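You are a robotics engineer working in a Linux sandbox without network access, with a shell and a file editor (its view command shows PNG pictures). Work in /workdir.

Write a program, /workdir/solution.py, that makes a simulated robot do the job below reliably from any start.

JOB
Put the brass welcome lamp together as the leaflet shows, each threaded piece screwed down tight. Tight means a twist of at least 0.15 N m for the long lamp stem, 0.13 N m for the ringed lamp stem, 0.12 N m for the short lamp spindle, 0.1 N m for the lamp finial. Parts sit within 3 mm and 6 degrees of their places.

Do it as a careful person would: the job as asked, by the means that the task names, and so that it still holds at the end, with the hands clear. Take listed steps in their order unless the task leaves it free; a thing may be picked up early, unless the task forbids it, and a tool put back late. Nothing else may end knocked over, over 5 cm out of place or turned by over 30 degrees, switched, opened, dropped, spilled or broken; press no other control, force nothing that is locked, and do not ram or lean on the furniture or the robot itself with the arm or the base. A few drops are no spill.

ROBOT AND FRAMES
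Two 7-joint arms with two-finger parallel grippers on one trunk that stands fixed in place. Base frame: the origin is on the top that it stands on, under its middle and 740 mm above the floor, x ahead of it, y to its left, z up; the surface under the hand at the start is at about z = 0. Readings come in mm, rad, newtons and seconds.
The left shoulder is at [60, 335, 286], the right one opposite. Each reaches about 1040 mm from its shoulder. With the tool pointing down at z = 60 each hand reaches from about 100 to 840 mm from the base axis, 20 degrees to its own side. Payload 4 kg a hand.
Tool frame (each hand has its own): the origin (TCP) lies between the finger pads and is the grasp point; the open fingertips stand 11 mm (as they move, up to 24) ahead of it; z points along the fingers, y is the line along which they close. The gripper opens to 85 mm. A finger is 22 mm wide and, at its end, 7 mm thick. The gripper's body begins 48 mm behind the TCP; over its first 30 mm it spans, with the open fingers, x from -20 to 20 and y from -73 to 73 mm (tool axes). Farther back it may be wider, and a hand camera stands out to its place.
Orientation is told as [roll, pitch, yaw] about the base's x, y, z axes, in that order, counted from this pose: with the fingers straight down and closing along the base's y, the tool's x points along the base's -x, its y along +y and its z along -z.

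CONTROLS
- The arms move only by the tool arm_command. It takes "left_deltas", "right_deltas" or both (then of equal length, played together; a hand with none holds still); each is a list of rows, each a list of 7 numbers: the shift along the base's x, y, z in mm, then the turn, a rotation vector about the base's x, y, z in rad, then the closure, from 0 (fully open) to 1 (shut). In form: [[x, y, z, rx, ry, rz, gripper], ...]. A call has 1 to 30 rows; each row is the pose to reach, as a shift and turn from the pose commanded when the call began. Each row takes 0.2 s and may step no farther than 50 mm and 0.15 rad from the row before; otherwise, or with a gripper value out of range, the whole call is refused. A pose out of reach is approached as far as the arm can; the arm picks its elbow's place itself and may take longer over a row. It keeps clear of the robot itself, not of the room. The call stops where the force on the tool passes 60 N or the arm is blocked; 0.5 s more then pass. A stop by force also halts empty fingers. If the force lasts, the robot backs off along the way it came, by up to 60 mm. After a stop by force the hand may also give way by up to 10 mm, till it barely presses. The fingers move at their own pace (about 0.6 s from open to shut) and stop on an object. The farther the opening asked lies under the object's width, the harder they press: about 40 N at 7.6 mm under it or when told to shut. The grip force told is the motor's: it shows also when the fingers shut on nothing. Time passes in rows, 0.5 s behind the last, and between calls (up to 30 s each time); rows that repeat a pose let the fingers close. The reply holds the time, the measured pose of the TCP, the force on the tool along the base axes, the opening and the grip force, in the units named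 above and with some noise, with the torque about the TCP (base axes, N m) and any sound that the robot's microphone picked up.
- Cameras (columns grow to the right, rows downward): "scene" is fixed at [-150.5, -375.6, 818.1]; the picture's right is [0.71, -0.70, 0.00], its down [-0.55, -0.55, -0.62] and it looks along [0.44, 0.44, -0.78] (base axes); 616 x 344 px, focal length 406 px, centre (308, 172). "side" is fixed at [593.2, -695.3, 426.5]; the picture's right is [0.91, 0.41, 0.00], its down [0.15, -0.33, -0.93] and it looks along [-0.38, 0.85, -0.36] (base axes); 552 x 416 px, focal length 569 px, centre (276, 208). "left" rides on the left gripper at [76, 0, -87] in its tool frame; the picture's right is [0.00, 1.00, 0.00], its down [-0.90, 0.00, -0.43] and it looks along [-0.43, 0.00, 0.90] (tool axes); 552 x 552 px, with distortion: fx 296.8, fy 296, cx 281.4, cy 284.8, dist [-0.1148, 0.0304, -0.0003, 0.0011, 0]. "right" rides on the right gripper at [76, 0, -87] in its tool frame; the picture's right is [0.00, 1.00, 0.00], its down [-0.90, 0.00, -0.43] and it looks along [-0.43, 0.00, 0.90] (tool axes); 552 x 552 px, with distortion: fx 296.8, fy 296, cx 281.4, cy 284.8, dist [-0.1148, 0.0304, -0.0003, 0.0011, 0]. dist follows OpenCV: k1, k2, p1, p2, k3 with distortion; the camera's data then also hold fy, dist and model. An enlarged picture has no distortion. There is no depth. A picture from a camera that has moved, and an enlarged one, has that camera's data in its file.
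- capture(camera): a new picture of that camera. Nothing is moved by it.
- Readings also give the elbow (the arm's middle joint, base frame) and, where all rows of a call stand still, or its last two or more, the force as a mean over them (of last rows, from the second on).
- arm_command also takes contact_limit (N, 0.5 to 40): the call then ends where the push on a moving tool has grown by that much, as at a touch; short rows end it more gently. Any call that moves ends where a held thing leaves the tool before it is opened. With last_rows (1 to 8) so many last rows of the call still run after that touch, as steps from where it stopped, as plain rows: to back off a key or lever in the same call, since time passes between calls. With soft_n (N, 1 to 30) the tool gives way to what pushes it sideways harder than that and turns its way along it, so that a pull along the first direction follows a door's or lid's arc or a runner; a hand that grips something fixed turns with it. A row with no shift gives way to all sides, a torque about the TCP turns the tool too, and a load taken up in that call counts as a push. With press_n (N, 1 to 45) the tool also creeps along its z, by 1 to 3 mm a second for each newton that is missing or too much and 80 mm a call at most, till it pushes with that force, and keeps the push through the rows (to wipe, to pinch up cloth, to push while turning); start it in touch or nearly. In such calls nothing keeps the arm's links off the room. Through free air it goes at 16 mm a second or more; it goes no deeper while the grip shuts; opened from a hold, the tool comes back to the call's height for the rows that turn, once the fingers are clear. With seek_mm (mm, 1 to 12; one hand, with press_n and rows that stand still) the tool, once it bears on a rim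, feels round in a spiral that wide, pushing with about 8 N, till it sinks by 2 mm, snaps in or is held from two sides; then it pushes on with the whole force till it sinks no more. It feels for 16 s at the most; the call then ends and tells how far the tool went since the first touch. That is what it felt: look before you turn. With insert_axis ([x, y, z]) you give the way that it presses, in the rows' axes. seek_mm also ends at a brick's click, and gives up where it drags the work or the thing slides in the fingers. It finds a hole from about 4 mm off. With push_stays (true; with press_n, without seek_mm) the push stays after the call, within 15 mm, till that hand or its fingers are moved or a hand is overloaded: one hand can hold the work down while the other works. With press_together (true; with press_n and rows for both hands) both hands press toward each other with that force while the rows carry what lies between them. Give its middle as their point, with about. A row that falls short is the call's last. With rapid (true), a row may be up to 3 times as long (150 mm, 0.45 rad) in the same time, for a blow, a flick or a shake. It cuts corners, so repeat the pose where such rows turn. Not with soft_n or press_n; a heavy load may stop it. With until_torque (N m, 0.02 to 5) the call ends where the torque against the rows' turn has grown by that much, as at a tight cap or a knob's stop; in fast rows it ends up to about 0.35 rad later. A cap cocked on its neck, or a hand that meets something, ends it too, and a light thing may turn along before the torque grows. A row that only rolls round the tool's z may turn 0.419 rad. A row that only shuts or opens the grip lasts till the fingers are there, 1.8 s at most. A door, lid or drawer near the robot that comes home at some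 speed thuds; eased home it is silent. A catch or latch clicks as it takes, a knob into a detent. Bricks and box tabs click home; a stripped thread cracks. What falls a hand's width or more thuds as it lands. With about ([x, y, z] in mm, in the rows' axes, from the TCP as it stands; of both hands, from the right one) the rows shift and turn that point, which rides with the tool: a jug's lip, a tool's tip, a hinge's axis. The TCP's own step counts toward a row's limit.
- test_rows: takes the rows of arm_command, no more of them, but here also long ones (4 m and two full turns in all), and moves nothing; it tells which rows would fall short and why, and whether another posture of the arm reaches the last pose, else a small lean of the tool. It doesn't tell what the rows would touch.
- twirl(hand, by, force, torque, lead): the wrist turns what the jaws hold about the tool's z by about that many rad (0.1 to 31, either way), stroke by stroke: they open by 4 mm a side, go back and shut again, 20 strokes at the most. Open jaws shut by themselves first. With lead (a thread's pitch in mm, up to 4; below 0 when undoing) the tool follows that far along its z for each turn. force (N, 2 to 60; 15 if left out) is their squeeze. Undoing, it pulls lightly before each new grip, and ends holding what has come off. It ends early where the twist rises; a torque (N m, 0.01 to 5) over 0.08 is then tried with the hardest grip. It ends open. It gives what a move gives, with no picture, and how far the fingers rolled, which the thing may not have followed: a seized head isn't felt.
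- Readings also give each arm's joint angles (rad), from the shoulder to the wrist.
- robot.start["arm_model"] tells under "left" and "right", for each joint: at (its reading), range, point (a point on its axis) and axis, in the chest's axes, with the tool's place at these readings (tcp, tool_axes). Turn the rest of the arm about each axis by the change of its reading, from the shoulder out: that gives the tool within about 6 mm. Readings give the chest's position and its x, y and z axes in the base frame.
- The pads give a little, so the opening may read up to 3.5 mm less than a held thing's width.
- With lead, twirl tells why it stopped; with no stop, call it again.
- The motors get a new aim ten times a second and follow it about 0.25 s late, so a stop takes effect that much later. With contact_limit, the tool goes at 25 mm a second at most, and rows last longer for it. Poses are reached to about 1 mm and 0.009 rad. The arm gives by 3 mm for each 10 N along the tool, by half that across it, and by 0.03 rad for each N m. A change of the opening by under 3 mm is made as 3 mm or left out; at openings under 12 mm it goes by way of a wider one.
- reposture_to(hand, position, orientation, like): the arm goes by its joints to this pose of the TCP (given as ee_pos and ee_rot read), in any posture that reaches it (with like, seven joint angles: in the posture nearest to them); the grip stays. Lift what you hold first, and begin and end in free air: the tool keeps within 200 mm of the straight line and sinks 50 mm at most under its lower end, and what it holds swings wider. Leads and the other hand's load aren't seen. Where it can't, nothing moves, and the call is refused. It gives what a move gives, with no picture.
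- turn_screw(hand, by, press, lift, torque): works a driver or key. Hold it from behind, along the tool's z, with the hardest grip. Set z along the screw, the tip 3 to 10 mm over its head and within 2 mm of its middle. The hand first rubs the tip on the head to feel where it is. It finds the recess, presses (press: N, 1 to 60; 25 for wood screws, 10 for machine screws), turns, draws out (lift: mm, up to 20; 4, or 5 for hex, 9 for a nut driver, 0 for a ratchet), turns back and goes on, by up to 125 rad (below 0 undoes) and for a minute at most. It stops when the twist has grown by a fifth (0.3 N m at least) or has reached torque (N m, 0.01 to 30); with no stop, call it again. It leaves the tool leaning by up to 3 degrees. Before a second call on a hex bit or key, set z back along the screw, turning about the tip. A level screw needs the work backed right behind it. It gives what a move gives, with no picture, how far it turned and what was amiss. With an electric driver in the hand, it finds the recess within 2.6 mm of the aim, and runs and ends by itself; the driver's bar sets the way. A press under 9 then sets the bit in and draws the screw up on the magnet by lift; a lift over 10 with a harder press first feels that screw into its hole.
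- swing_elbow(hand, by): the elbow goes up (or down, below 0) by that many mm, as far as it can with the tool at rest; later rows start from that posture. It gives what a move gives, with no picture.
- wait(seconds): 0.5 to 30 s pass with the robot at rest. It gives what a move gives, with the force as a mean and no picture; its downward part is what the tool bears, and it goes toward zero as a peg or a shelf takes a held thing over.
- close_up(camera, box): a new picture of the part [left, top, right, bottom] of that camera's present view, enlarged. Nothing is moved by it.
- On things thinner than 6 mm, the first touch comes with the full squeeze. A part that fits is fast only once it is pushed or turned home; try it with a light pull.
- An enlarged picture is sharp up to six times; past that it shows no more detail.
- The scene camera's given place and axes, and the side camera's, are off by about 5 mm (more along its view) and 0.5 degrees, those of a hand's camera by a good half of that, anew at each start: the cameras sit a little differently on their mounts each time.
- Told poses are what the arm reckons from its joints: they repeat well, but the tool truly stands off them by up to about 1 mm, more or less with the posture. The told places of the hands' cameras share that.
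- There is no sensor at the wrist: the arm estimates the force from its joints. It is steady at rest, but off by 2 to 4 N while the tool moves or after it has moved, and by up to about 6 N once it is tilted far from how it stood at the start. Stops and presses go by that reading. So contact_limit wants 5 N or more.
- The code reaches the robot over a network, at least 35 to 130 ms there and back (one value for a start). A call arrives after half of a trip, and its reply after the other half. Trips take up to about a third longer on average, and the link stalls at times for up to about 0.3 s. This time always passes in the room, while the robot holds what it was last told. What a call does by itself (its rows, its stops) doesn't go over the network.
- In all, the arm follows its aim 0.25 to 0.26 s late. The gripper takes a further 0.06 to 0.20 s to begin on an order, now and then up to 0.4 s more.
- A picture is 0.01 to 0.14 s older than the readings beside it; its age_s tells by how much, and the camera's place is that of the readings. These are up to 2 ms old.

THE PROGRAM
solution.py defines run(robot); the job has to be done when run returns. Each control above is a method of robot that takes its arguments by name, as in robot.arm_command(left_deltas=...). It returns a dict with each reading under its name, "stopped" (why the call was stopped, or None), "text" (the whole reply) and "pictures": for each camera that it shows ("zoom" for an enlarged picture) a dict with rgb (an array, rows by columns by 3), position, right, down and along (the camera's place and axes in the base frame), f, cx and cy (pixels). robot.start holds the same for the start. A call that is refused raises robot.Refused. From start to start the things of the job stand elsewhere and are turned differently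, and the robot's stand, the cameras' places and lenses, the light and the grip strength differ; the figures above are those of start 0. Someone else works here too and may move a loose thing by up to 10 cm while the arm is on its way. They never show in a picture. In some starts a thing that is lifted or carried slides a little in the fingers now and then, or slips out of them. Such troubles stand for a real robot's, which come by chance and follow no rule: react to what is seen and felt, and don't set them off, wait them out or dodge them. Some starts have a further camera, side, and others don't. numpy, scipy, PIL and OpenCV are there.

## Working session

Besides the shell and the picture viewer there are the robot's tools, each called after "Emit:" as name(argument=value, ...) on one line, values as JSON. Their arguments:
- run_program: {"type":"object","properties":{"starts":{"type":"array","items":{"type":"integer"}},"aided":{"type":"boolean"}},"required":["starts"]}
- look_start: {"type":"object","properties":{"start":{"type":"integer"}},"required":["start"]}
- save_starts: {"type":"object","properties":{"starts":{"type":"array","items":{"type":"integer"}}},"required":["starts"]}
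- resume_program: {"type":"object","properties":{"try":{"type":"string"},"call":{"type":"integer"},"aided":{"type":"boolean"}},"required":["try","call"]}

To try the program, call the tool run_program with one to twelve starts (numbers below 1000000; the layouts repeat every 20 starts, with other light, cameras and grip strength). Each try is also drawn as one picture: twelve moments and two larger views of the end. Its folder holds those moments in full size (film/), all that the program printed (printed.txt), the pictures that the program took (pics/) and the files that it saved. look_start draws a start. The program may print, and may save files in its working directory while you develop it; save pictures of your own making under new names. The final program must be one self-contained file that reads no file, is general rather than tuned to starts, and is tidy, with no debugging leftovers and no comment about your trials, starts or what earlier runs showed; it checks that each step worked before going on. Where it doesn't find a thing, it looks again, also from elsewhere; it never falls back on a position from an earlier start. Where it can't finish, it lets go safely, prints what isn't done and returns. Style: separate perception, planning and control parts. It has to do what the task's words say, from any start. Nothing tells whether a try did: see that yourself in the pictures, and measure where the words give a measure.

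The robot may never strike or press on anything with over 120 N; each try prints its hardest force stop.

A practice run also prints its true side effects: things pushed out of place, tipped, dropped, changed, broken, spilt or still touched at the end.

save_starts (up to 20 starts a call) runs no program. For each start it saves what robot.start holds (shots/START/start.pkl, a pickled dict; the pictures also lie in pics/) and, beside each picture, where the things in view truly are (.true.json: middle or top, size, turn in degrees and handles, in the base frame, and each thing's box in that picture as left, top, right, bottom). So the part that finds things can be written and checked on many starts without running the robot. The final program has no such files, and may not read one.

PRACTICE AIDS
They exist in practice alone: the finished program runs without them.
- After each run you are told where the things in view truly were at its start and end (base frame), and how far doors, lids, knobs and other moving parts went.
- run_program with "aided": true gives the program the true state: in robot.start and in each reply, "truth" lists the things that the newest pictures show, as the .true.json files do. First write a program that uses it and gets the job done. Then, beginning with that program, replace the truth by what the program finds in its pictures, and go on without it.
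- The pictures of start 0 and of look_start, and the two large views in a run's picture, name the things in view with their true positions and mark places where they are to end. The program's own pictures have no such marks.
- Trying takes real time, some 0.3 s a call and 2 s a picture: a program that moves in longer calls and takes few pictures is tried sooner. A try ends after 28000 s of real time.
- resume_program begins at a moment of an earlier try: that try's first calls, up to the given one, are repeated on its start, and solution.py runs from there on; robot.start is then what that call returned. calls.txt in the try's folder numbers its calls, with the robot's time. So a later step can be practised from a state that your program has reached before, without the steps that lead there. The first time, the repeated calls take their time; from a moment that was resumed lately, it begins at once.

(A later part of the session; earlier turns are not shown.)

```bash
cd /workdir && cat src/a_head.py src/b_see.py
```

```text
"""Puts the brass welcome lamp together with a two-armed robot.

The file has four parts: the lamp's pieces as the leaflet shows them, perception (outlines in the
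hand cameras), planning (reach and clearance) and control (the arms and the steps of the job).
Lengths are in mm, angles in rad, and places in the robot's base frame.
"""
import copy
import math
from collections import Counter
from dataclasses import dataclass, field, replace
from functools import lru_cache
from itertools import islice, product

import cv2
import numpy as np
from scipy.ndimage import map_coordinates, maximum_filter
from scipy.spatial.transform import Rotation

UP = np.array([0.0, 0.0, 1.0])


class Trouble(Exception):
    """A step did not work out; the text says how."""


class Drop(Trouble):
    """A piece has left the hand."""

    def __init__(self, load):
        super().__init__(f"the {load.piece.name} has slipped out of the hand")
        self.load = load


def wrap(angle):
    return (angle + math.pi) % (2 * math.pi) - math.pi


def turn(vector):
    """The rotation matrix of a rotation vector."""
    return cv2.Rodrigues(np.asarray(vector, float))[0]


def heading(angle):
    return np.array([math.cos(angle), math.sin(angle), 0.0])


def at_height(point, z):
    return np.array([point[0], point[1], z], float)


def gap(a, b):
    """The distance between two places as seen from above."""
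    return math.hypot(a[0] - b[0], a[1] - b[1])


@dataclass(frozen=True)
class Pose:
    """A frame: its origin, and its axes as columns."""
    origin: np.ndarray
    axes: np.ndarray = field(default_factory=lambda: np.eye(3))

    @property
    def lean(self):
        """The angle between its z axis and the vertical."""
        return math.acos(min(abs(self.axes[2, 2]), 1.0))

    def apply(self, points):
        return np.asarray(points, float) @ self.axes.T + self.origin

    def local(self, points):
        return (np.asarray(points, float) - self.origin) @ self.axes

    def inverse(self):
        return Pose(-self.origin @ self.axes, self.axes.T)

    def shifted(self, shift):
        return Pose(self.origin + shift, self.axes)

    def __matmul__(self, other):
        return Pose(self.apply(other.origin), self.axes @ other.axes)


def nudge(values):
    """The pose of a shift and a rotation vector."""
    return Pose(np.array(values[:3], float), turn(values[3:]))


# --------------------------------------------------------------------------------------------------
# The lamp's pieces
# --------------------------------------------------------------------------------------------------

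@dataclass(frozen=True, eq=False)
class Piece:
    """A turned brass piece. Its profile runs from the bottom up as (radius, height) pairs."""
    name: str
    profile: tuple
    shoulder: float         # height of the face that the next piece sits on
    grip_width: float
    waist: float            # height at which the pads bear on it
    lead: float = 0.0       # pitch of the thread that it is screwed onto; 0 if it only slips on
    twist: float = 0.0      # N m from which it counts as tight
    spouts: float = 0.0     # how far its five spouts stand out from the rim
    reversible: bool = False

    @property
    def radius(self):
        return max(r for r, _ in self.profile) + self.spouts

    @property
    def height(self):
        return max(z for _, z in self.profile)


FOOT = Piece("lamp foot",
             ((54.1, 0), (54.7, 6.2), (46, 9), (35, 19), (19, 27), (14.6, 30), (14.6, 35), (4.9, 35), (4.9, 58.5),
              (3.8, 60)),
             35, 10, 49)
DISH = Piece("lamp drip dish",
             ((14.5, 0), (57.2, 7.7), (58.2, 10.8), (14.5, 4), (14.5, 16)),
             16, 29, 16.5)
LONG_STEM = Piece("long lamp stem",
                  ((15.8, 0), (15.9, 5.9), (8.5, 17.6), (14.8, 25.3), (14.9, 42.1), (7.8, 50.5), (12.9, 55.2),
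                   (12.7, 59), (3.9, 59), (3.9, 78.5), (3.1, 80)),
                  59, 29.6, 30, lead=1.5, twist=0.15)
WIDE_COLLAR = Piece("wide lamp collar",
                    ((6, 0), (24.9, 1.3), (25.1, 10.5), (6, 12)),
                    12, 50, 8, reversible=True)
RINGED_STEM = Piece("ringed lamp stem",
                    ((13.6, 0), (13.9, 4.9), (9.8, 13.9), (12.7, 17.1), (12.8, 29.3), (8, 32), (8, 35), (12.8, 38.5),
                     (12.7, 48), (3, 48), (3, 78.8), (2.2, 80)),
                    48, 26, 28, lead=1.25, twist=0.13)
BOWL = Piece("lamp oil bowl",
             ((25, 0), (43.1, 15.7), (43.1, 16.2), (11.5, 4), (11.5, 23)),
             23, 24, 19, spouts=11)
SPINDLE = Piece("short lamp spindle",
                ((11.9, 0), (11.8, 15.9), (7, 21), (7, 24), (9.8, 26.7), (10.1, 29), (2.45, 29), (2.5, 47.8),
                 (1.6, 49)),
                29, 24, 15, lead=1.0, twist=0.12)
SMALL_COLLAR = Piece("small lamp collar",
                     ((4, 0), (17.9, 1.4), (18, 9.5), (4, 11)),
                     11, 36, 8, reversible=True)
FINIAL = Piece("lamp finial",
               ((10.9, 0), (10.9, 14), (6.9, 17.8), (11.6, 25.1), (10.9, 32), (1.1, 47)),
               47, 23.5, 15, lead=0.8, twist=0.10)
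PIECES = (FOOT, DISH, LONG_STEM, WIDE_COLLAR, RINGED_STEM, BOWL, SPINDLE, SMALL_COLLAR, FINIAL)


def seat_height(piece):
    """The height of the piece's bottom in the finished lamp."""
    return float(sum(lower.shoulder for lower in PIECES[:PIECES.index(piece)]))


RING_ANGLES = np.linspace(0, 2 * math.pi, 120, endpoint=False)


@lru_cache(maxsize=None)
def piece_rings(piece):
    """The circles of the piece's profile in its own frame: rings by angles by xyz."""
    r, z = np.array(piece.profile, float).T
    radii = r[:, None] + piece.spouts * np.outer(r > r.max() - 1, np.maximum(np.cos(5 * RING_ANGLES), 0) ** 2)
    return np.stack([radii * np.cos(RING_ANGLES), radii * np.sin(RING_ANGLES), z[:, None] + 0 * radii], -1)


@dataclass(frozen=True)
class Body:
    """A piece in a pose; the origin is the middle of its bottom."""
    piece: Piece
    pose: Pose

    @property
    def origin(self):
        return self.pose.origin

    @property
    def waist(self):
        return self.pose.apply(self.piece.waist * UP)

    def rings(self):
        return self.pose.apply(piece_rings(self.piece))

    def span(self, closing):
        """The middle and the width of what fingers bear on that close along a direction: its waist, or its ends."""
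        if abs(closing @ self.pose.axes[:, 2]) > 0.7:
            return self.pose.apply(self.piece.height / 2 * UP), self.piece.height
        return self.waist, self.piece.grip_width


@dataclass(frozen=True)
class Thing:
    """What rests on the table as one: a loose piece, or the lamp as far as it is built."""
    pieces: tuple           # from the bottom up
    pose: Pose = Pose(np.zeros(3))

    @property
    def place(self):
        return self.pose.origin

    @property
    def bodies(self):
        seats = np.cumsum([0] + [piece.shoulder for piece in self.pieces[:-1]])
        return [Body(piece, self.pose @ Pose(seat * UP)) for piece, seat in zip(self.pieces, seats)]

    @property
    def top(self):
        return self.bodies[-1]

    @property
    def height(self):
        """Of its highest point over the table."""
        return max(body.rings()[..., 2].max() for body in self.bodies)

    @property
    def floor(self):
        """The height of its lowest point."""
        return self.bodies[0].rings()[..., 2].min()

    @property
    def upright(self):
        return self.pose.axes[2, 2] > math.cos(0.05) and abs(self.place[2]) < 2.5

    def moved(self, values):
        """The thing shifted, and turned about its origin by a rotation vector."""
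        return Thing(self.pieces, Pose(self.place + values[:3], turn(values[3:6]) @ self.pose.axes))

    def readings(self):
        """The poses that look like this one, the more upright first: a collar is alike on both faces."""
        piece = self.pieces[0]
        flipped = Thing(self.pieces, self.pose @ Pose(piece.height * UP, turn((math.pi, 0, 0))))
        return sorted([self, flipped] if piece.reversible else [self], key=lambda thing: -thing.pose.axes[2, 2])

    def standing(self, place=None):
        """The thing upright on the table: at the place, or under where its top is."""
        place = self.top.pose.apply(self.pieces[-1].height * UP) if place is None else place
        spin = math.atan2(self.pose.axes[1, 0], self.pose.axes[0, 0])
        return Thing(self.pieces, Pose(at_height(place, 0), turn(spin * UP)))


@lru_cache(maxsize=None)
def section_distances(pieces):
    """For each height and radius, the distance from the pieces as they sit on one another."""
    solid = np.zeros((400, 200), np.uint8)
    for body in Thing(pieces).bodies:
        profile = np.array(body.piece.profile) + (0, body.origin[2])
        cv2.fillPoly(solid, [np.round([(0, profile[0, 1]), *profile, (0, profile[-1, 1])]).astype(np.int32)], 1)
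        if body.piece.spouts:
            spout = np.round([profile[1], profile[2] + (body.piece.spouts, 0)])
            cv2.polylines(solid, [spout.astype(np.int32)], False, 1)
    return cv2.distanceTransform(1 - solid, cv2.DIST_L2, 5)


def distance_from(lamp, points):
    """How far the nearest of the points is from the lamp."""
    x, y, z = np.moveaxis(points - lamp.place, -1, 0)
    return map_coordinates(section_distances(lamp.pieces), [z, np.hypot(x, y)], order=0, cval=100).min()


# --------------------------------------------------------------------------------------------------
# Perception
# --------------------------------------------------------------------------------------------------

PICTURE_SIZE = 552
BRASS_LEVEL = 0.08          # (red - blue) / sum: brass lies above this, the table and the hands below
EDGE_NOISE = 0.25


def fingertip_reach(opening):
    """How far the fingertips stand ahead of the grasp point."""
    return float(np.interp(opening, (0, 17, 25, 38, 51, 68, 85), (23.9, 24.1, 23.8, 22.6, 20.7, 16.7, 11)))


def hand_boxes(opening):
    """The fingers and the palm as boxes (x from, to, y from, to, z from, to) in the tool frame."""
    half, tip = opening / 2, fingertip_reach(opening)
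    finger = ((-11, 11, half, half + 8, tip - 14, tip), (-11, 11, half, half + 15, tip - 42, tip - 14),
              (-20, 20, half, half + 35, -58, tip - 42))
    mirrored = tuple((x0, x1, -y1, -y0, z0, z1) for x0, x1, y0, y1, z0, z1 in finger)
    return finger + mirrored + ((-20, 20, -73, 73, -78, -58),)


def box_corners(box):
    return np.array([(x, y, z) for x in box[0:2] for y in box[2:4] for z in box[4:6]], float)


@dataclass(frozen=True)
class Camera:
    """A camera's lens and its pose, whose axes are the picture's right, down and along."""
    pose: Pose
    focal: np.ndarray
    centre: np.ndarray
    distortion: np.ndarray

    @staticmethod
    def of(picture):
        axes = np.array([picture["right"], picture["down"], picture["along"]], float).T
        return Camera(Pose(np.array(picture["position"], float), axes),
                      np.array([picture["f"], picture.get("fy", picture["f"])], float),
                      np.array([picture["cx"], picture["cy"]], float),
                      np.array(picture.get("dist", np.zeros(5)), float))

    def at(self, pose):
        return replace(self, pose=pose)

    def project(self, points):
        local = self.pose.local(points)
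        flat = np.clip(local[..., :2] / np.maximum(local[..., 2:], 1.0), -2, 2)
        x, y = flat[..., 0], flat[..., 1]
        k1, k2, p1, p2, k3 = self.distortion
        rr = x * x + y * y
        scale = 1 + rr * (k1 + rr * (k2 + rr * k3))
        bent = np.stack([x * scale + 2 * p1 * x * y + p2 * (rr + 2 * x * x),
                         y * scale + 2 * p2 * x * y + p1 * (rr + 2 * y * y)], -1)
        return bent * self.focal + self.centre

    def point_at(self, pixels, z):
        """Where the rays through the pixels meet the level plane at height z (NaN if they don't)."""
        bent = (np.asarray(pixels, float).reshape(-1, 1, 2) - self.centre) / self.focal
        flat = cv2.undistortPoints(bent, np.eye(3), self.distortion)[:, 0]
        rays = np.column_stack([flat, np.ones(len(flat))]) @ self.pose.axes.T
        fall = np.where(rays[:, 2] < -0.05, rays[:, 2], np.nan)
        return self.pose.origin + rays * ((z - self.pose.origin[2]) / fall)[:, None]

    def pixels_per_mm(self, point):
        return self.focal[0] / max(self.pose.local(point)[2], 1.0)


def fill_hull(image, pixels, value=1):
    hull = cv2.convexHull(np.round(pixels.reshape(-1, 2) * 16).astype(np.int32))
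    cv2.fillConvexPoly(image, hull, value, shift=4)


def draw(camera, bodies):
    """The pixels that the bodies cover."""
    mask = np.zeros((PICTURE_SIZE, PICTURE_SIZE), np.uint8)
    for body in bodies:
        rings = camera.project(body.rings())
        if body.piece.spouts:
            for ring in rings:
                cv2.fillPoly(mask, [np.round(ring * 16).astype(np.int32)], 1, shift=4)
            rings = rings[:, np.cos(5 * RING_ANGLES) <= 0]
        for lower in range(len(rings) - 1):
            fill_hull(mask, rings[lower:lower + 2])
    return mask


def grown(mask, pixels):
    return cv2.dilate(mask.astype(np.uint8), cv2.getStructuringElement(cv2.MORPH_ELLIPSE, (2 * pixels + 1,) * 2)) > 0


def sample(image, pixels, order=0, outside=0):
    return map_coordinates(image, [pixels[..., 1], pixels[..., 0]], order=order, cval=outside)


class View:
    """A picture from a hand's camera, whose mount is its pose in the tool frame."""

    def __init__(self, picture, tool, opening, mount, held=None):
        self.camera = Camera.of(picture).at(tool @ mount)
        self.tool = tool
        self.on_brass = False           # whether outlines are sought against other brass, too
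        self.rgb = cv2.GaussianBlur(picture["rgb"].astype(np.float32), (0, 0), 0.8)
        self.brassiness = (self.rgb[..., 0] - self.rgb[..., 2]) / (self.rgb.sum(2) + 6)
        self.shade = np.log(self.rgb.sum(2) + 20)
        self.hidden = draw(self.camera, [held] if held else [])
        for box in hand_boxes(opening):
            fill_hull(self.hidden, self.camera.project(tool.apply(box_corners(box))))

    def without(self, things):
        """The view with the things counted as hidden."""
        view = copy.copy(self)
        view.hidden = self.hidden | grown(draw(self.camera, [body for thing in things for body in thing.bodies]), 4)
        return view

    def into(self, lamp, floor):
        """The view for a piece that lies on the lamp at that height: what is built on above hides it."""
        view = self.without([Thing((body.piece,), body.pose) for body in lamp.bodies if body.origin[2] > floor])
        view.on_brass = True
        return view


def contour_points(body, eye):
    """Points where the piece's surface turns away from the eye, and the contour's direction there.

    Both are in the piece's own frame. They lie on its circles and on the flanks between them.
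    """
    eye = body.pose.local(eye)
    profile = np.array(body.piece.profile, float)
    steps = np.diff(np.vstack([(0, profile[0, 1]), profile, (0, profile[-1, 1])]), axis=0)
    normals = np.column_stack([steps[:, 1], -steps[:, 0]])
    distance, bearing = math.hypot(eye[0], eye[1]), math.atan2(eye[1], eye[0])
    rings = piece_rings(body.piece)
    along_rings = np.roll(rings, -1, 1) - np.roll(rings, 1, 1)
    eye_out = distance * np.cos(RING_ANGLES - bearing)
    points, directions = [], []
    for i, (r, z) in enumerate(profile):
        facing = normals[i:i + 2, :1] * (eye_out - r) + normals[i:i + 2, 1:] * (eye[2] - z)
        stride = int(np.clip(round(24 / r), 1, 8))
        chosen = np.flatnonzero((facing[0] * facing[1] < 0) & (np.arange(len(RING_ANGLES)) % stride == 0))
        points.append(rings[i, chosen])
        directions.append(along_rings[i, chosen])
    for (r, z), step, (outward, upward) in zip(profile[:-1], steps[1:-1], normals[1:-1]):
        cosine = (r * outward - upward * (eye[2] - z)) / (outward * distance) if outward * distance else 2
        if abs(cosine) < 1 and not body.piece.spouts:
            shares = np.linspace(0, 1, int(np.linalg.norm(step) * distance / np.linalg.norm(eye)) + 2)[1:-1, None]
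            for side in (-1, 1):
                radial = heading(bearing + side * math.acos(cosine))
                flank = step[0] * radial + step[1] * UP
                points.append(r * radial + z * UP + shares * flank)
                directions.append(np.tile(flank, (len(shares), 1)))
    directions = np.vstack(directions)
    return np.vstack(points), directions / np.linalg.norm(directions, axis=1, keepdims=True)


class Outline:
    """The outline that some bodies should have in a view, and the brass edges found near it."""

    def __init__(self, view, camera, bodies, reach):
        mask = draw(camera, bodies)
        self.points, owners, pixels, normals = [], [], [], []
        for index, body in enumerate(bodies):
            points, directions = contour_points(body, camera.pose.origin)
            here = camera.project(body.pose.apply(points))
            along = camera.project(body.pose.apply(points + 0.05 * directions)) - here
            across = along[:, ::-1] * (1, -1) / np.maximum(np.linalg.norm(along, axis=1, keepdims=True), 1e-9)
            outward = sample(mask, here - 2 * across).astype(int) - sample(mask, here + 2 * across)
            clear = sum(sample(view.hidden, here + step * across, outside=1) for step in (-4, 0, 4)) == 0
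            keep = (outward != 0) & clear
            self.points.append(points[keep])
            owners.append(np.full(keep.sum(), index))
            pixels.append(here[keep])
            normals.append(across[keep] * outward[keep, None])
        self.owner, pixels, self.normals = np.concatenate(owners), np.vstack(pixels), np.vstack(normals)
        self.scale = np.array([camera.pixels_per_mm(body.pose.apply(body.piece.height / 2 * UP))
                               for body in bodies])[self.owner]
        self._find_edges(view, pixels, reach)

    def _find_edges(self, view, pixels, reach):
        """An edge is where the brass colour ends; a step in the shade tells its place more closely."""
        span = math.ceil(max(reach * self.scale.max(initial=1), 2)) + 3
        offsets = np.arange(-span, span + 1.0)
        lines = pixels[:, None] + offsets[:, None] * self.normals[:, None]
        colour, shade = (sample(image, lines, 1, np.nan) for image in (view.brassiness, view.shade))
        fading = np.nan_to_num(colour[:, :-4] - colour[:, 4:])
        step = np.nan_to_num(np.abs(shade[:, 1:-3] - shade[:, 3:-1]))
        strength = np.maximum(fading, 0) + np.clip(fading / 0.05, view.on_brass, 1) * step
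        peaks = (strength[:, 1:-1] >= np.maximum(strength[:, :-2], strength[:, 2:])) & (strength[:, 1:-1] > 0.06)
        peaks &= (colour[:, 1:-5] > BRASS_LEVEL - 0.15) & ((colour[:, 5:-1] < BRASS_LEVEL + 0.03) | view.on_brass)
        best = np.argmax(peaks * strength[:, 1:-1] / (1 + (2 * offsets[3:-3] / span) ** 2), axis=1)
        rows = np.arange(len(pixels))
        before, peak, after = (strength[rows, best + k] for k in range(3))
        fraction = 0.5 * (after - before) / np.maximum(2 * peak - before - after, 1e-6)
        self.found = peaks[rows, best]
        self.edges = pixels + (offsets[best + 3] + np.where(self.found, fraction, 0))[:, None] * self.normals
        self.backed = ~self.found & (colour[:, span:].min(axis=1) > BRASS_LEVEL)

    def misses(self, camera, bodies):
        """How far outside the found edges the bodies' outline runs, in mm, point by point."""
        pixels = np.vstack([camera.project(body.pose.apply(points)) for body, points in zip(bodies, self.points)])
        return ((pixels - self.edges) * self.normals).sum(1) / self.scale


@dataclass
class Fit:
    """The best values of a model, and how much of its outline the pictures bear out."""
    values: np.ndarray
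    support: float      # share of the visible outline that lies on a brass edge
    agreement: float    # the same, leaving out where other brass lies behind the outline
    points: int         # how many of its points do
    matched: int        # how many points of all the bodies do

    @property
    def good(self):
        return self.points >= 12 and self.support > 0.35 and self.agreement > 0.75


def fit_outlines(model, views, start, spread, reach=6.0, slack=0.5, only=None):
    """Fits model(values, view) -> (camera, bodies) to the brass edges in the views.

    start (0 where it is left out) and spread are what is known of the values beforehand, reach is
    how far off the outline may be at first, and slack how far in the end. With only, the body of
    that index alone judges the fit.
    """
    start, spread = np.pad(np.array(start, float), (0, len(spread) - len(start))), np.array(spread, float)
    values = start.copy()
    while reach > 0.3:
        outlines = [Outline(view, *model(values, view), reach) for view in views]

        def misses(guess):
            return np.concatenate([outline.misses(*model(guess, view))[outline.found]
                                   for outline, view in zip(outlines, views)])

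        now = misses(values)
        slopes = np.column_stack([(misses(values + change) - now) * 100 for change in np.diag(spread / 100)])
        step = np.zeros(len(values))
        for _ in range(6):
            trust = 1 / (1 + ((now + slopes @ step) / (0.5 * reach)) ** 2) ** 2
            weighted = slopes.T * trust / EDGE_NOISE ** 2
            step = -np.linalg.solve(weighted @ slopes + np.eye(len(values)), weighted @ now + (values - start) / spread)
        values = values + step * spread
        reach *= 0.7
    close, backed, owner = [], [], []
    for view in views:
        camera, bodies = model(values, view)
        outline = Outline(view, camera, bodies, 1.4 * slack)
        close.append(outline.found & (np.abs(outline.misses(camera, bodies)) < np.maximum(slack, 1.5 / outline.scale)))
        backed.append(outline.backed)
        owner.append(outline.owner)
    close, backed, owner = map(np.concatenate, (close, backed, owner))
    judged = np.ones(len(owner), bool) if only is None else owner == only
    points, visible, against_table = int(close[judged].sum()), judged.sum(), (judged & ~backed).sum()
    return Fit(values, points / max(visible, 1), points / max(against_table, 1), points, int(close.sum()))
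```

```bash
cd /workdir && cat src/c_scene.py src/f_arm.py
```

```text
# The table is mapped in square cells, each with the height from which the air above it is free.
# Where it hasn't been seen, something tall may stand on it or, out beside the robot, a wall.
CELL = 4.0
MAP_CORNER = np.array([-100.0, -700.0])
CELLS = np.stack(np.meshgrid(np.arange(230), np.arange(350), indexing="ij"), -1) * CELL + MAP_CORNER
TALLEST = 280.0
UNSEEN = np.where(np.abs(CELLS[..., 1]) < 450, TALLEST, 1000.0)
LEAST_PATCH = 100.0         # square mm of brass that are worth a look


def table_pixels(view):
    """The pixels that have the colour which prevails on the table in front of the robot."""
    red, green, blue = cv2.split(cv2.GaussianBlur(view.rgb, (0, 0), 1.0))
    tints = [tint / (red + green + blue + 6) for tint in (red - blue, green - (red + blue) / 2)]
    middle = CELLS[55:130:2, 60:290:2].reshape(-1, 2)
    pixels = view.camera.project(np.column_stack([middle, np.zeros(len(middle))]))
    pixels = pixels[sample(view.hidden, pixels, outside=1) == 0]
    if len(pixels) < 50:
        return np.zeros(red.shape, bool)
    alike = [np.abs(tint - np.median(sample(tint, pixels))) < slack for tint, slack in zip(tints, (0.04, 0.024))]
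    return (cv2.medianBlur((alike[0] & alike[1]).astype(np.uint8), 5) > 0) & (view.hidden == 0)


def free_heights(view, things):
    """For each cell, the lowest height through which the view shows the table or a known thing."""
    free = (table_pixels(view) | (view.without(things).hidden > view.hidden)).astype(np.uint8)
    heights = UNSEEN.copy()
    for z in np.arange(TALLEST - 20, -1, -20):
        points = np.dstack([CELLS, np.full(CELLS.shape[:2], z)])
        local = view.camera.pose.local(points)
        in_front = np.abs(local[..., :2]).max(-1) < 1.3 * local[..., 2]
        heights[in_front & (sample(free, view.camera.project(points)) > 0)] = z
    return heights


def brass_patches(view):
    """The patches of brass that lie on the table, each with its place."""
    table = table_pixels(view)
    brass = (view.brassiness > BRASS_LEVEL + 0.03) & (view.hidden == 0)
    count, labels, stats, centres = cv2.connectedComponentsWithStats(brass.astype(np.uint8))
    for label in range(1, count):
        place, area = view.camera.point_at(centres[label], 10)[0], stats[label, cv2.CC_STAT_AREA]
        if np.isnan(place).any() or area < LEAST_PATCH * view.camera.pixels_per_mm(place) ** 2:
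            continue
        patch = labels == label
        surround = grown(patch, 6) & ~grown(patch, 3) & (view.hidden == 0)
        if table[surround].sum() > 0.4 * surround.sum():
            yield patch, place


def centroid(mask):
    moments = cv2.moments(mask.astype(np.uint8), binaryImage=True)
    return np.array([moments["m10"], moments["m01"]]) / max(moments["m00"], 1)


def covered(view, thing):
    return draw(view.camera, thing.bodies) > view.hidden


def brass_share(view, thing):
    """How much of what the thing should cover in the view is brass."""
    shown = covered(view, thing)
    return np.count_nonzero(shown & (view.brassiness > BRASS_LEVEL)) / max(np.count_nonzero(shown), 1)


def overlap(first, second):
    return np.count_nonzero(first & second) / max(np.count_nonzero(first | second), 1)


def lay_over(view, patch, thing):
    """The thing shifted to where it covers the patch, and how well it then overlaps with it."""
    level = thing.height / 4
    target, here = view.camera.point_at(centroid(patch), level)[0], thing.bodies[0].waist
    for _ in range(3):
        thing = thing.moved([*(target - here)[:2], 0, 0, 0, 0])
        drawn = covered(view, thing)
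        here = view.camera.point_at(centroid(drawn), level)[0]
        if not 0.25 < np.count_nonzero(drawn) / np.count_nonzero(patch) < 4 or np.isnan(here).any():
            return thing, 0.0
    return thing, overlap(drawn, patch)


def spins(thing):
    """The turns about the vertical from which to start a fit: only the bowl's spouts tell one."""
    return (0.0, 0.42, -0.42) if BOWL in thing.pieces and thing.pose.lean < 0.5 else (0.0,)


def play(thing):
    """How far each piece that only slips on may sit off the lamp's axis, in x and in y."""
    return [0.5] * 2 * sum(not piece.lead for piece in thing.pieces[1:])


def with_play(thing, shifts):
    """The thing's bodies, with those that only slip on shifted off its axis."""
    pairs = iter(np.reshape(shifts, (-1, 2)))
    return [Body(body.piece, body.pose.shifted((*next(pairs), 0))) if index and not body.piece.lead else body
            for index, body in enumerate(thing.bodies)]


def locate(views, thing, doubt, reach=8.0):
    """The thing where the views show it, near where it was thought to be, and the fit.

    doubt tells how far its height and its lean may be off.
    """
    def model(values, view):
        return view.camera, with_play(thing.moved(values), values[6:])

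    turning = 0.3 if BOWL in thing.pieces or thing.pose.lean > 0.05 else 1e-3
    spread = [10, 10, doubt[0], doubt[1], doubt[1], turning] + play(thing)
    slack = 0.5 if thing.upright and len(views) == 1 else 1.0
    fits = [fit_outlines(model, views, [0, 0, 0, 0, 0, spin], spread, reach, slack) for spin in spins(thing)]
    fit = max(fits, key=lambda each: each.support)
    return thing.moved(fit.values), fit


def resting_poses(piece):
    """The piece standing, leaning and lying in all directions, each time touching the table."""
    tips = [tilt * heading(angle) for tilt in (0.4, 1.0, math.pi / 2, 2.1) for angle in RING_ANGLES[::6]]
    for axes in map(turn, [np.zeros(3)] + tips):
        yield Thing((piece,), Pose(-(piece_rings(piece) @ axes[2]).min() * UP, axes))


def patch_at(view, place):
    """The patch of brass that covers the most of the place in the view."""
    near = np.zeros(view.hidden.shape, np.uint8)
    fill_hull(near, view.camera.project([place + 25 * heading(angle) for angle in RING_ANGLES[::6]]))
    brass = (view.brassiness > BRASS_LEVEL) & (view.hidden == 0)
    labels = cv2.connectedComponents(brass.astype(np.uint8))[1]
    return brass & (labels == np.argmax(np.bincount(labels[brass & (near > 0)], minlength=1)))


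def identify(views, place, pieces):
    """Which of the pieces rests at the place, in whatever pose, by views from several sides; or None."""
    patches = [patch_at(view, place) for view in views]
    areas = [patch.sum() / view.camera.pixels_per_mm(place) ** 2 for view, patch in zip(views, patches)]
    typical = np.argsort(areas)[len(views) // 2]
    if areas[typical] < LEAST_PATCH:
        return None

    def match(thing):
        return np.mean([overlap(covered(view, thing), patch) for view, patch in zip(views, patches)])

    found = []
    for piece in pieces:
        laid = [lay_over(views[typical], patches[typical], thing) for thing in resting_poses(piece)]
        for guess in sorted((thing for thing, share in laid if share > 0.3), key=match, reverse=True)[:5]:
            thing, fit = locate(views, guess, (5.0, 0.3), 10.0)
            print("DEV identify", piece.name, round(match(guess), 2), round(match(thing), 2), round(fit.support, 2), round(fit.agreement, 2), fit.points, np.round(thing.place, 1), np.round(thing.pose.axes[:, 2], 2))
            if fit.good and fit.points > 150 and match(thing) > 0.5 and thing.floor > -4:
                found.append((fit.agreement + match(thing), thing))
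    return max(found, key=lambda entry: entry[0])[1] if found else None


def perches(vessel, piece):
    """The poses in which the piece may rest in the lamp's dish or bowl: on its floor, or leaning in from its wall."""
    (rim, brim), (core, floor) = vessel.piece.profile[2:4]
    for out in np.arange(core + piece.radius - 1, vessel.piece.radius - 10, 5):
        wall = np.interp(out, (core, rim), (floor, brim))
        poses = [nudge((out, 0, floor, 0, 0, 0))] + [nudge((out, 0, wall, 0, -lean, 0)) for lean in (0.3, 0.6)]
        for way, share in product((1, -1), (0.3, 0.45) if piece.lead else ()):
            poses.append(nudge((out, way * share * piece.height, floor + piece.radius, way * math.pi / 2, 0, 0)))
        for pose, angle in product(poses, RING_ANGLES[::3]):
            yield Thing((piece,), Pose(vessel.origin, turn(angle * UP)) @ pose)


def find_perched(views, vessel, pieces):
    """Which of the pieces rests in the lamp's dish or bowl, by views from several sides; or None."""
    def promise(thing):
        hits = []
        for view in views:
            outline = Outline(view, view.camera, thing.bodies, 2.0)
            hits += list(outline.found & (np.abs(outline.misses(view.camera, thing.bodies)) < 2))
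        return sum(hits) / (len(hits) + 100)

    found = []
    for piece in pieces:
        for guess in sorted(perches(vessel, piece), key=promise, reverse=True)[:12]:
            thing, fit = locate(views, guess, (3.0, 0.15), 5.0)
            print("DEV perched", piece.name, round(promise(guess), 2), round(fit.support, 2), round(fit.agreement, 2), fit.points, np.round(thing.top.pose.apply(piece.height / 2 * UP), 1), np.round(thing.pose.axes[:, 2], 2))
            if fit.good and fit.points > 150 and fit.support > 0.75:
                found.append((fit.support, thing))
    return max(found, key=lambda entry: entry[0])[1] if found else None


def find_mount(views, mount, thing):
    """A camera's true mount and the thing's place, from views of it from many sides; and the fit."""
    def estimate(values):
        return mount @ nudge(values[:6]), thing.moved([values[6], values[7], 0, 0, 0, values[8]])

    def model(values, view):
        refined, placed = estimate(values)
        return view.camera.at(view.tool @ refined), with_play(placed, values[9:])

    spread = [3, 3, 4, 0.006, 0.006, 0.006, 10, 10, 0.3 if BOWL in thing.pieces else 1e-3] + play(thing)
    fit = fit_outlines(model, views, [], spread, 12.0)
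    return *estimate(fit.values), fit


def find_hold(view, held):
    """How the piece sits in the hand (a Body in the tool frame), and the fit.

    One picture hardly tells a shift along the pads from one across them, so the piece is taken to
    have slid straight down unless that leaves its outline unexplained.
    """
    def model(values, _):
        return view.camera, [Body(held.piece, view.tool @ nudge(values) @ held.pose)]

    def best(spread):
        fits = []
        for slide in (0, 10, 20, 30, 40):
            fits.append(fit_outlines(model, [view], [*(-slide * held.pose.axes[:, 2]), 0, 0, 0], spread, 8.0))
            if fits[-1].good:
                break
        return max(fits, key=lambda each: each.agreement)

    straight, askew = best((0.2, 0.4, 5, 0.003, 0.004, 0.1)), best((2, 0.4, 5, 0.005, 0.15, 0.1))
    print("DEV hold", np.round(straight.values, 3), round(straight.agreement, 2), np.round(askew.values, 3), round(askew.agreement, 2))
    fit = straight if straight.good and straight.agreement > askew.agreement - 0.2 else askew
    return Body(held.piece, nudge(fit.values) @ held.pose), fit


def find_seating(view, lamp):
    """The lamp as the view shows it, how far its top piece stands above its seat and leans, and the fit."""
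    def model(values, _):
        *below, top = with_play(lamp.moved(values), values[9:])
        pose = Pose(top.origin + values[6] * UP, turn((values[7], values[8], 0)) @ top.pose.axes)
        return view.camera, below + [Body(top.piece, pose)]

    spread = [4, 4, 0.3, 0.002, 0.002, 0.3 if BOWL in lamp.pieces else 1e-3, 4, 0.02, 0.02] + play(lamp)
    fits = []
    for rise in np.arange(0, 40, 8):
        fits += [fit_outlines(model, [view], [0, 0, 0, 0, 0, spin, rise], spread, 8.0, only=len(lamp.pieces) - 1)
                 for spin in spins(lamp)]
        if any(each.good for each in fits):
            break
    fit = max(fits, key=lambda each: (each.good, each.matched))
    return lamp.moved(fit.values).standing(), fit.values[6], math.hypot(*fit.values[7:9]), fit


# --------------------------------------------------------------------------------------------------
# Control: one arm
# --------------------------------------------------------------------------------------------------

EMPTY_OPENING = 2.0         # the fingers have shut on nothing


class Arm:
    """One arm with its gripper and its camera."""

    def __init__(self, robot, side):
        self.robot, self.side = robot, side
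        self.calibrated = False
        self.closure = 0.0
        self.held = None                # a Body in the tool frame
        self.reading = robot.start
        self.aim, self.aim_readings = self.pose, 1
        self.camera = Camera.of(robot.start["pictures"][side])
        self.mount = self.pose.inverse() @ self.camera.pose

    def read(self, name):
        return self.reading[f"{self.side}_{name}"]

    @property
    def pose(self):
        axes = Rotation.from_euler("xyz", self.read("ee_rot")).as_matrix() @ TOOL_DOWN
        return Pose(np.array(self.read("ee_pos"), float), axes)

    @property
    def opening(self):
        return float(self.read("grip_width"))

    @property
    def joints(self):
        return np.array(self.read("joint angles"), float)

    @property
    def roll(self):
        """The hand's roll, in the turn that the wrist joint is really in."""
        by_joint = math.pi - SIDES[self.side] * self.joints[6]
        return by_joint + wrap(roll_and_lean(self.side, self.aim)[0] - by_joint)

    @property
    def contorted(self):
        """Whether the elbow has swung aside, or the forearm is twisted."""
        return abs(self.joints[2]) > 0.6 or abs(self.joints[4]) > 1.0

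    @property
    def load(self):
        return Body(self.held.piece, self.pose @ self.held.pose) if self.held else None

    @property
    def doubt(self):
        """How far the height and the lean of a standing thing may seem off in this arm's pictures."""
        return (0.5, 0.002) if self.calibrated else (4.0, 0.012)

    def _note(self, reply, aim=None):
        """Takes a reply's readings. The aim is known as the running mean of the poses reached."""
        self.reading = reply
        if aim is None or np.linalg.norm(self.pose.origin - aim.origin) > 4:
            self.aim, self.aim_readings = self.pose, 1
            return reply
        self.aim_readings = min(self.aim_readings + 1, 8)
        self.aim = Pose(aim.origin + (self.pose.origin - aim.origin) / self.aim_readings,
                        turn(turn_between(aim, self.pose) / self.aim_readings) @ aim.axes)
        return reply

    def _rows(self, poses):
        """The poses as shifts and turns from the aim; the turns run on past half a circle."""
        rows, last = [], np.zeros(3)
        for pose in poses:
            short = turn_between(self.aim, pose)
            long = short * (1 - 2 * math.pi / max(np.linalg.norm(short), 1e-6))
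            last = min(short, long, key=lambda vector: np.linalg.norm(vector - last))
            rows.append([*(pose.origin - self.aim.origin).tolist(), *last.tolist(), self.closure])
        return rows

    def _outcome(self, reply, goal):
        """Takes the reply to a move. Tells why the move stopped short of its goal, if it did."""
        stopped = reply["stopped"] or ("out of reach" if "out of reach" in reply["text"] else None)
        self._note(reply, None if stopped else goal)
        if self.held and (self.opening < EMPTY_OPENING or "left the tool" in (stopped or "")):
            load, self.held = self.load, None
            raise Drop(load)
        return stopped

    def _command(self, poses, **options):
        return self._outcome(self.robot.arm_command(**{f"{self.side}_deltas": self._rows(poses)}, **options), poses[-1])

    def _paced(self, legs):
        return [row for leg in legs for row in paced(leg, 30.0 if self.held else 45.0)] + [legs[-1][-1]]

    def follow(self, *legs):
        """Runs through each leg's poses, slowing down between the legs."""
        rows = self._paced(legs)
        while rows:
            turned = np.cumsum([np.linalg.norm(turn_between(a, b)) for a, b in zip([self.aim] + rows, rows[:30])])
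            count = int(np.searchsorted(turned, 3.0))
            stopped = self._command(rows[:count])
            if stopped:
                raise Trouble(f"the {self.side} arm stopped on its way: {stopped}")
            rows = rows[count:]

    def move(self, goal):
        self.follow([self.aim, goal])

    def rise(self, z):
        """Lifts the hand straight up to that height, or as far as it goes."""
        if z > self.aim.origin[2] + 1:
            self._command(self._paced([[self.aim, Pose(at_height(self.aim.origin, z), self.aim.axes)]])[:30])

    def can_follow(self, *legs):
        rows = self._paced(legs)
        chosen = rows[::-math.ceil(len(rows) / 28)][::-1]
        return "fall short" not in self.robot.test_rows(**{f"{self.side}_deltas": self._rows(chosen)})["text"]

    def settle(self, goal, slack=0.25):
        """Brings the tool to the goal's x and y more closely than a plain move does."""
        self.move(goal)
        for _ in range(4):
            error = at_height(self.pose.origin - goal.origin, 0)
            if np.linalg.norm(error) < slack:
                break
            self.move(self.aim.shifted(-0.6 * error))

    def feel_to(self, goal, limit, step=4.0):
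        """Goes straight to the goal unless it touches something first. Tells whether it touched."""
        while True:
            start = self.aim.origin
            count = max(1, math.ceil(np.linalg.norm(goal.origin - start) / step))
            poses = [Pose(start + (goal.origin - start) * (k + 1) / count, goal.axes) for k in range(min(count, 30))]
            if self._command(poses, contact_limit=limit):
                return True
            if count <= 30:
                return False

    def set_opening(self, opening):
        self.closure = float(np.clip(1 - opening / FULL_OPENING, 0, 1))
        self._command([self.aim] * 2)

    def grip(self, body):
        """Shuts the fingers on the body. Tells whether they have met something as wide as it is."""
        self.set_opening(0)
        middle, width = body.span(self.pose.axes[:, 1])
        if abs(self.opening - width + 0.8) < 3:
            pose = self.pose.inverse() @ body.pose
            self.held = Body(body.piece, pose.shifted((0, -self.pose.local(middle)[1], 0)))
        return self.held is not None

    def lower_load(self, lowest, expected, limit):
        """Lowers the load until it is borne, pushing once more if that is above the expected height."""
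        for _ in range(2):
            borne = self.feel_to(self.aim.shifted((lowest - self.load.origin[2]) * UP), limit, 2.0)
            if self.load.origin[2] < expected:
                break
        return borne

    def release(self):
        """Opens the fingers from what is between them."""
        self.held = None
        self.set_opening(self.opening + FINGER_PLAY)

    def let_go(self):
        """Releases the load and draws the hand back from it."""
        back = 42 - self.held.rings()[..., 2].min()
        self.release()
        self.move(self.aim.shifted(-back * self.aim.axes[:, 2]))

    def go_by_joints(self, pose, joints):
        """Goes to the pose in the posture nearest to the joint angles. Tells whether it got there."""
        orientation = Rotation.from_matrix(pose.axes @ TOOL_DOWN).as_euler("xyz")
        try:
            reply = self.robot.reposture_to(hand=self.side, position=pose.origin.tolist(),
                                            orientation=orientation.tolist(), like=joints.tolist())
        except self.robot.Refused:
            return False
        return not self._outcome(reply, None)

    def twirl(self, angle, lead, torque, squeeze):
        """Screws what is between the fingers down, or up. Tells how far they rolled and why they stopped."""
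        self.held = None
        reply = self._note(self.robot.twirl(hand=self.side, by=angle, force=squeeze,
                                            torque=torque, lead=math.copysign(lead, angle)))
        self.closure = float(np.clip(1 - self.opening / FULL_OPENING, 0, 1))
        return abs(reply["fingers rolled"]), reply["stopped"] or ""

    def look(self):
        picture = self.robot.capture(camera=self.side)["pictures"][self.side]
        return View(picture, self.pose, self.opening, self.mount, self.load)

    def look_closely(self, bodies, margin=8.0, past_load=True):
        """An enlarged picture of where the bodies are thought to be."""
        camera = self.camera.at(self.pose @ self.mount)
        pixels = np.vstack([camera.project(body.rings()).reshape(-1, 2) for body in bodies])
        low, high = np.clip(pixels.min(0), 0, PICTURE_SIZE), np.clip(pixels.max(0), 0, PICTURE_SIZE)
        half = int(np.clip((high - low).max() / 2 + margin * camera.pixels_per_mm(bodies[-1].origin), 46, 276))
        column, row = np.clip((low + high) / 2, half, PICTURE_SIZE - half).astype(int).tolist()
        reply = self.robot.close_up(camera=self.side, box=[column - half, row - half, column + half, row + half])
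        return View(reply["pictures"]["zoom"], self.pose, self.opening, self.mount, self.load if past_load else None)
```

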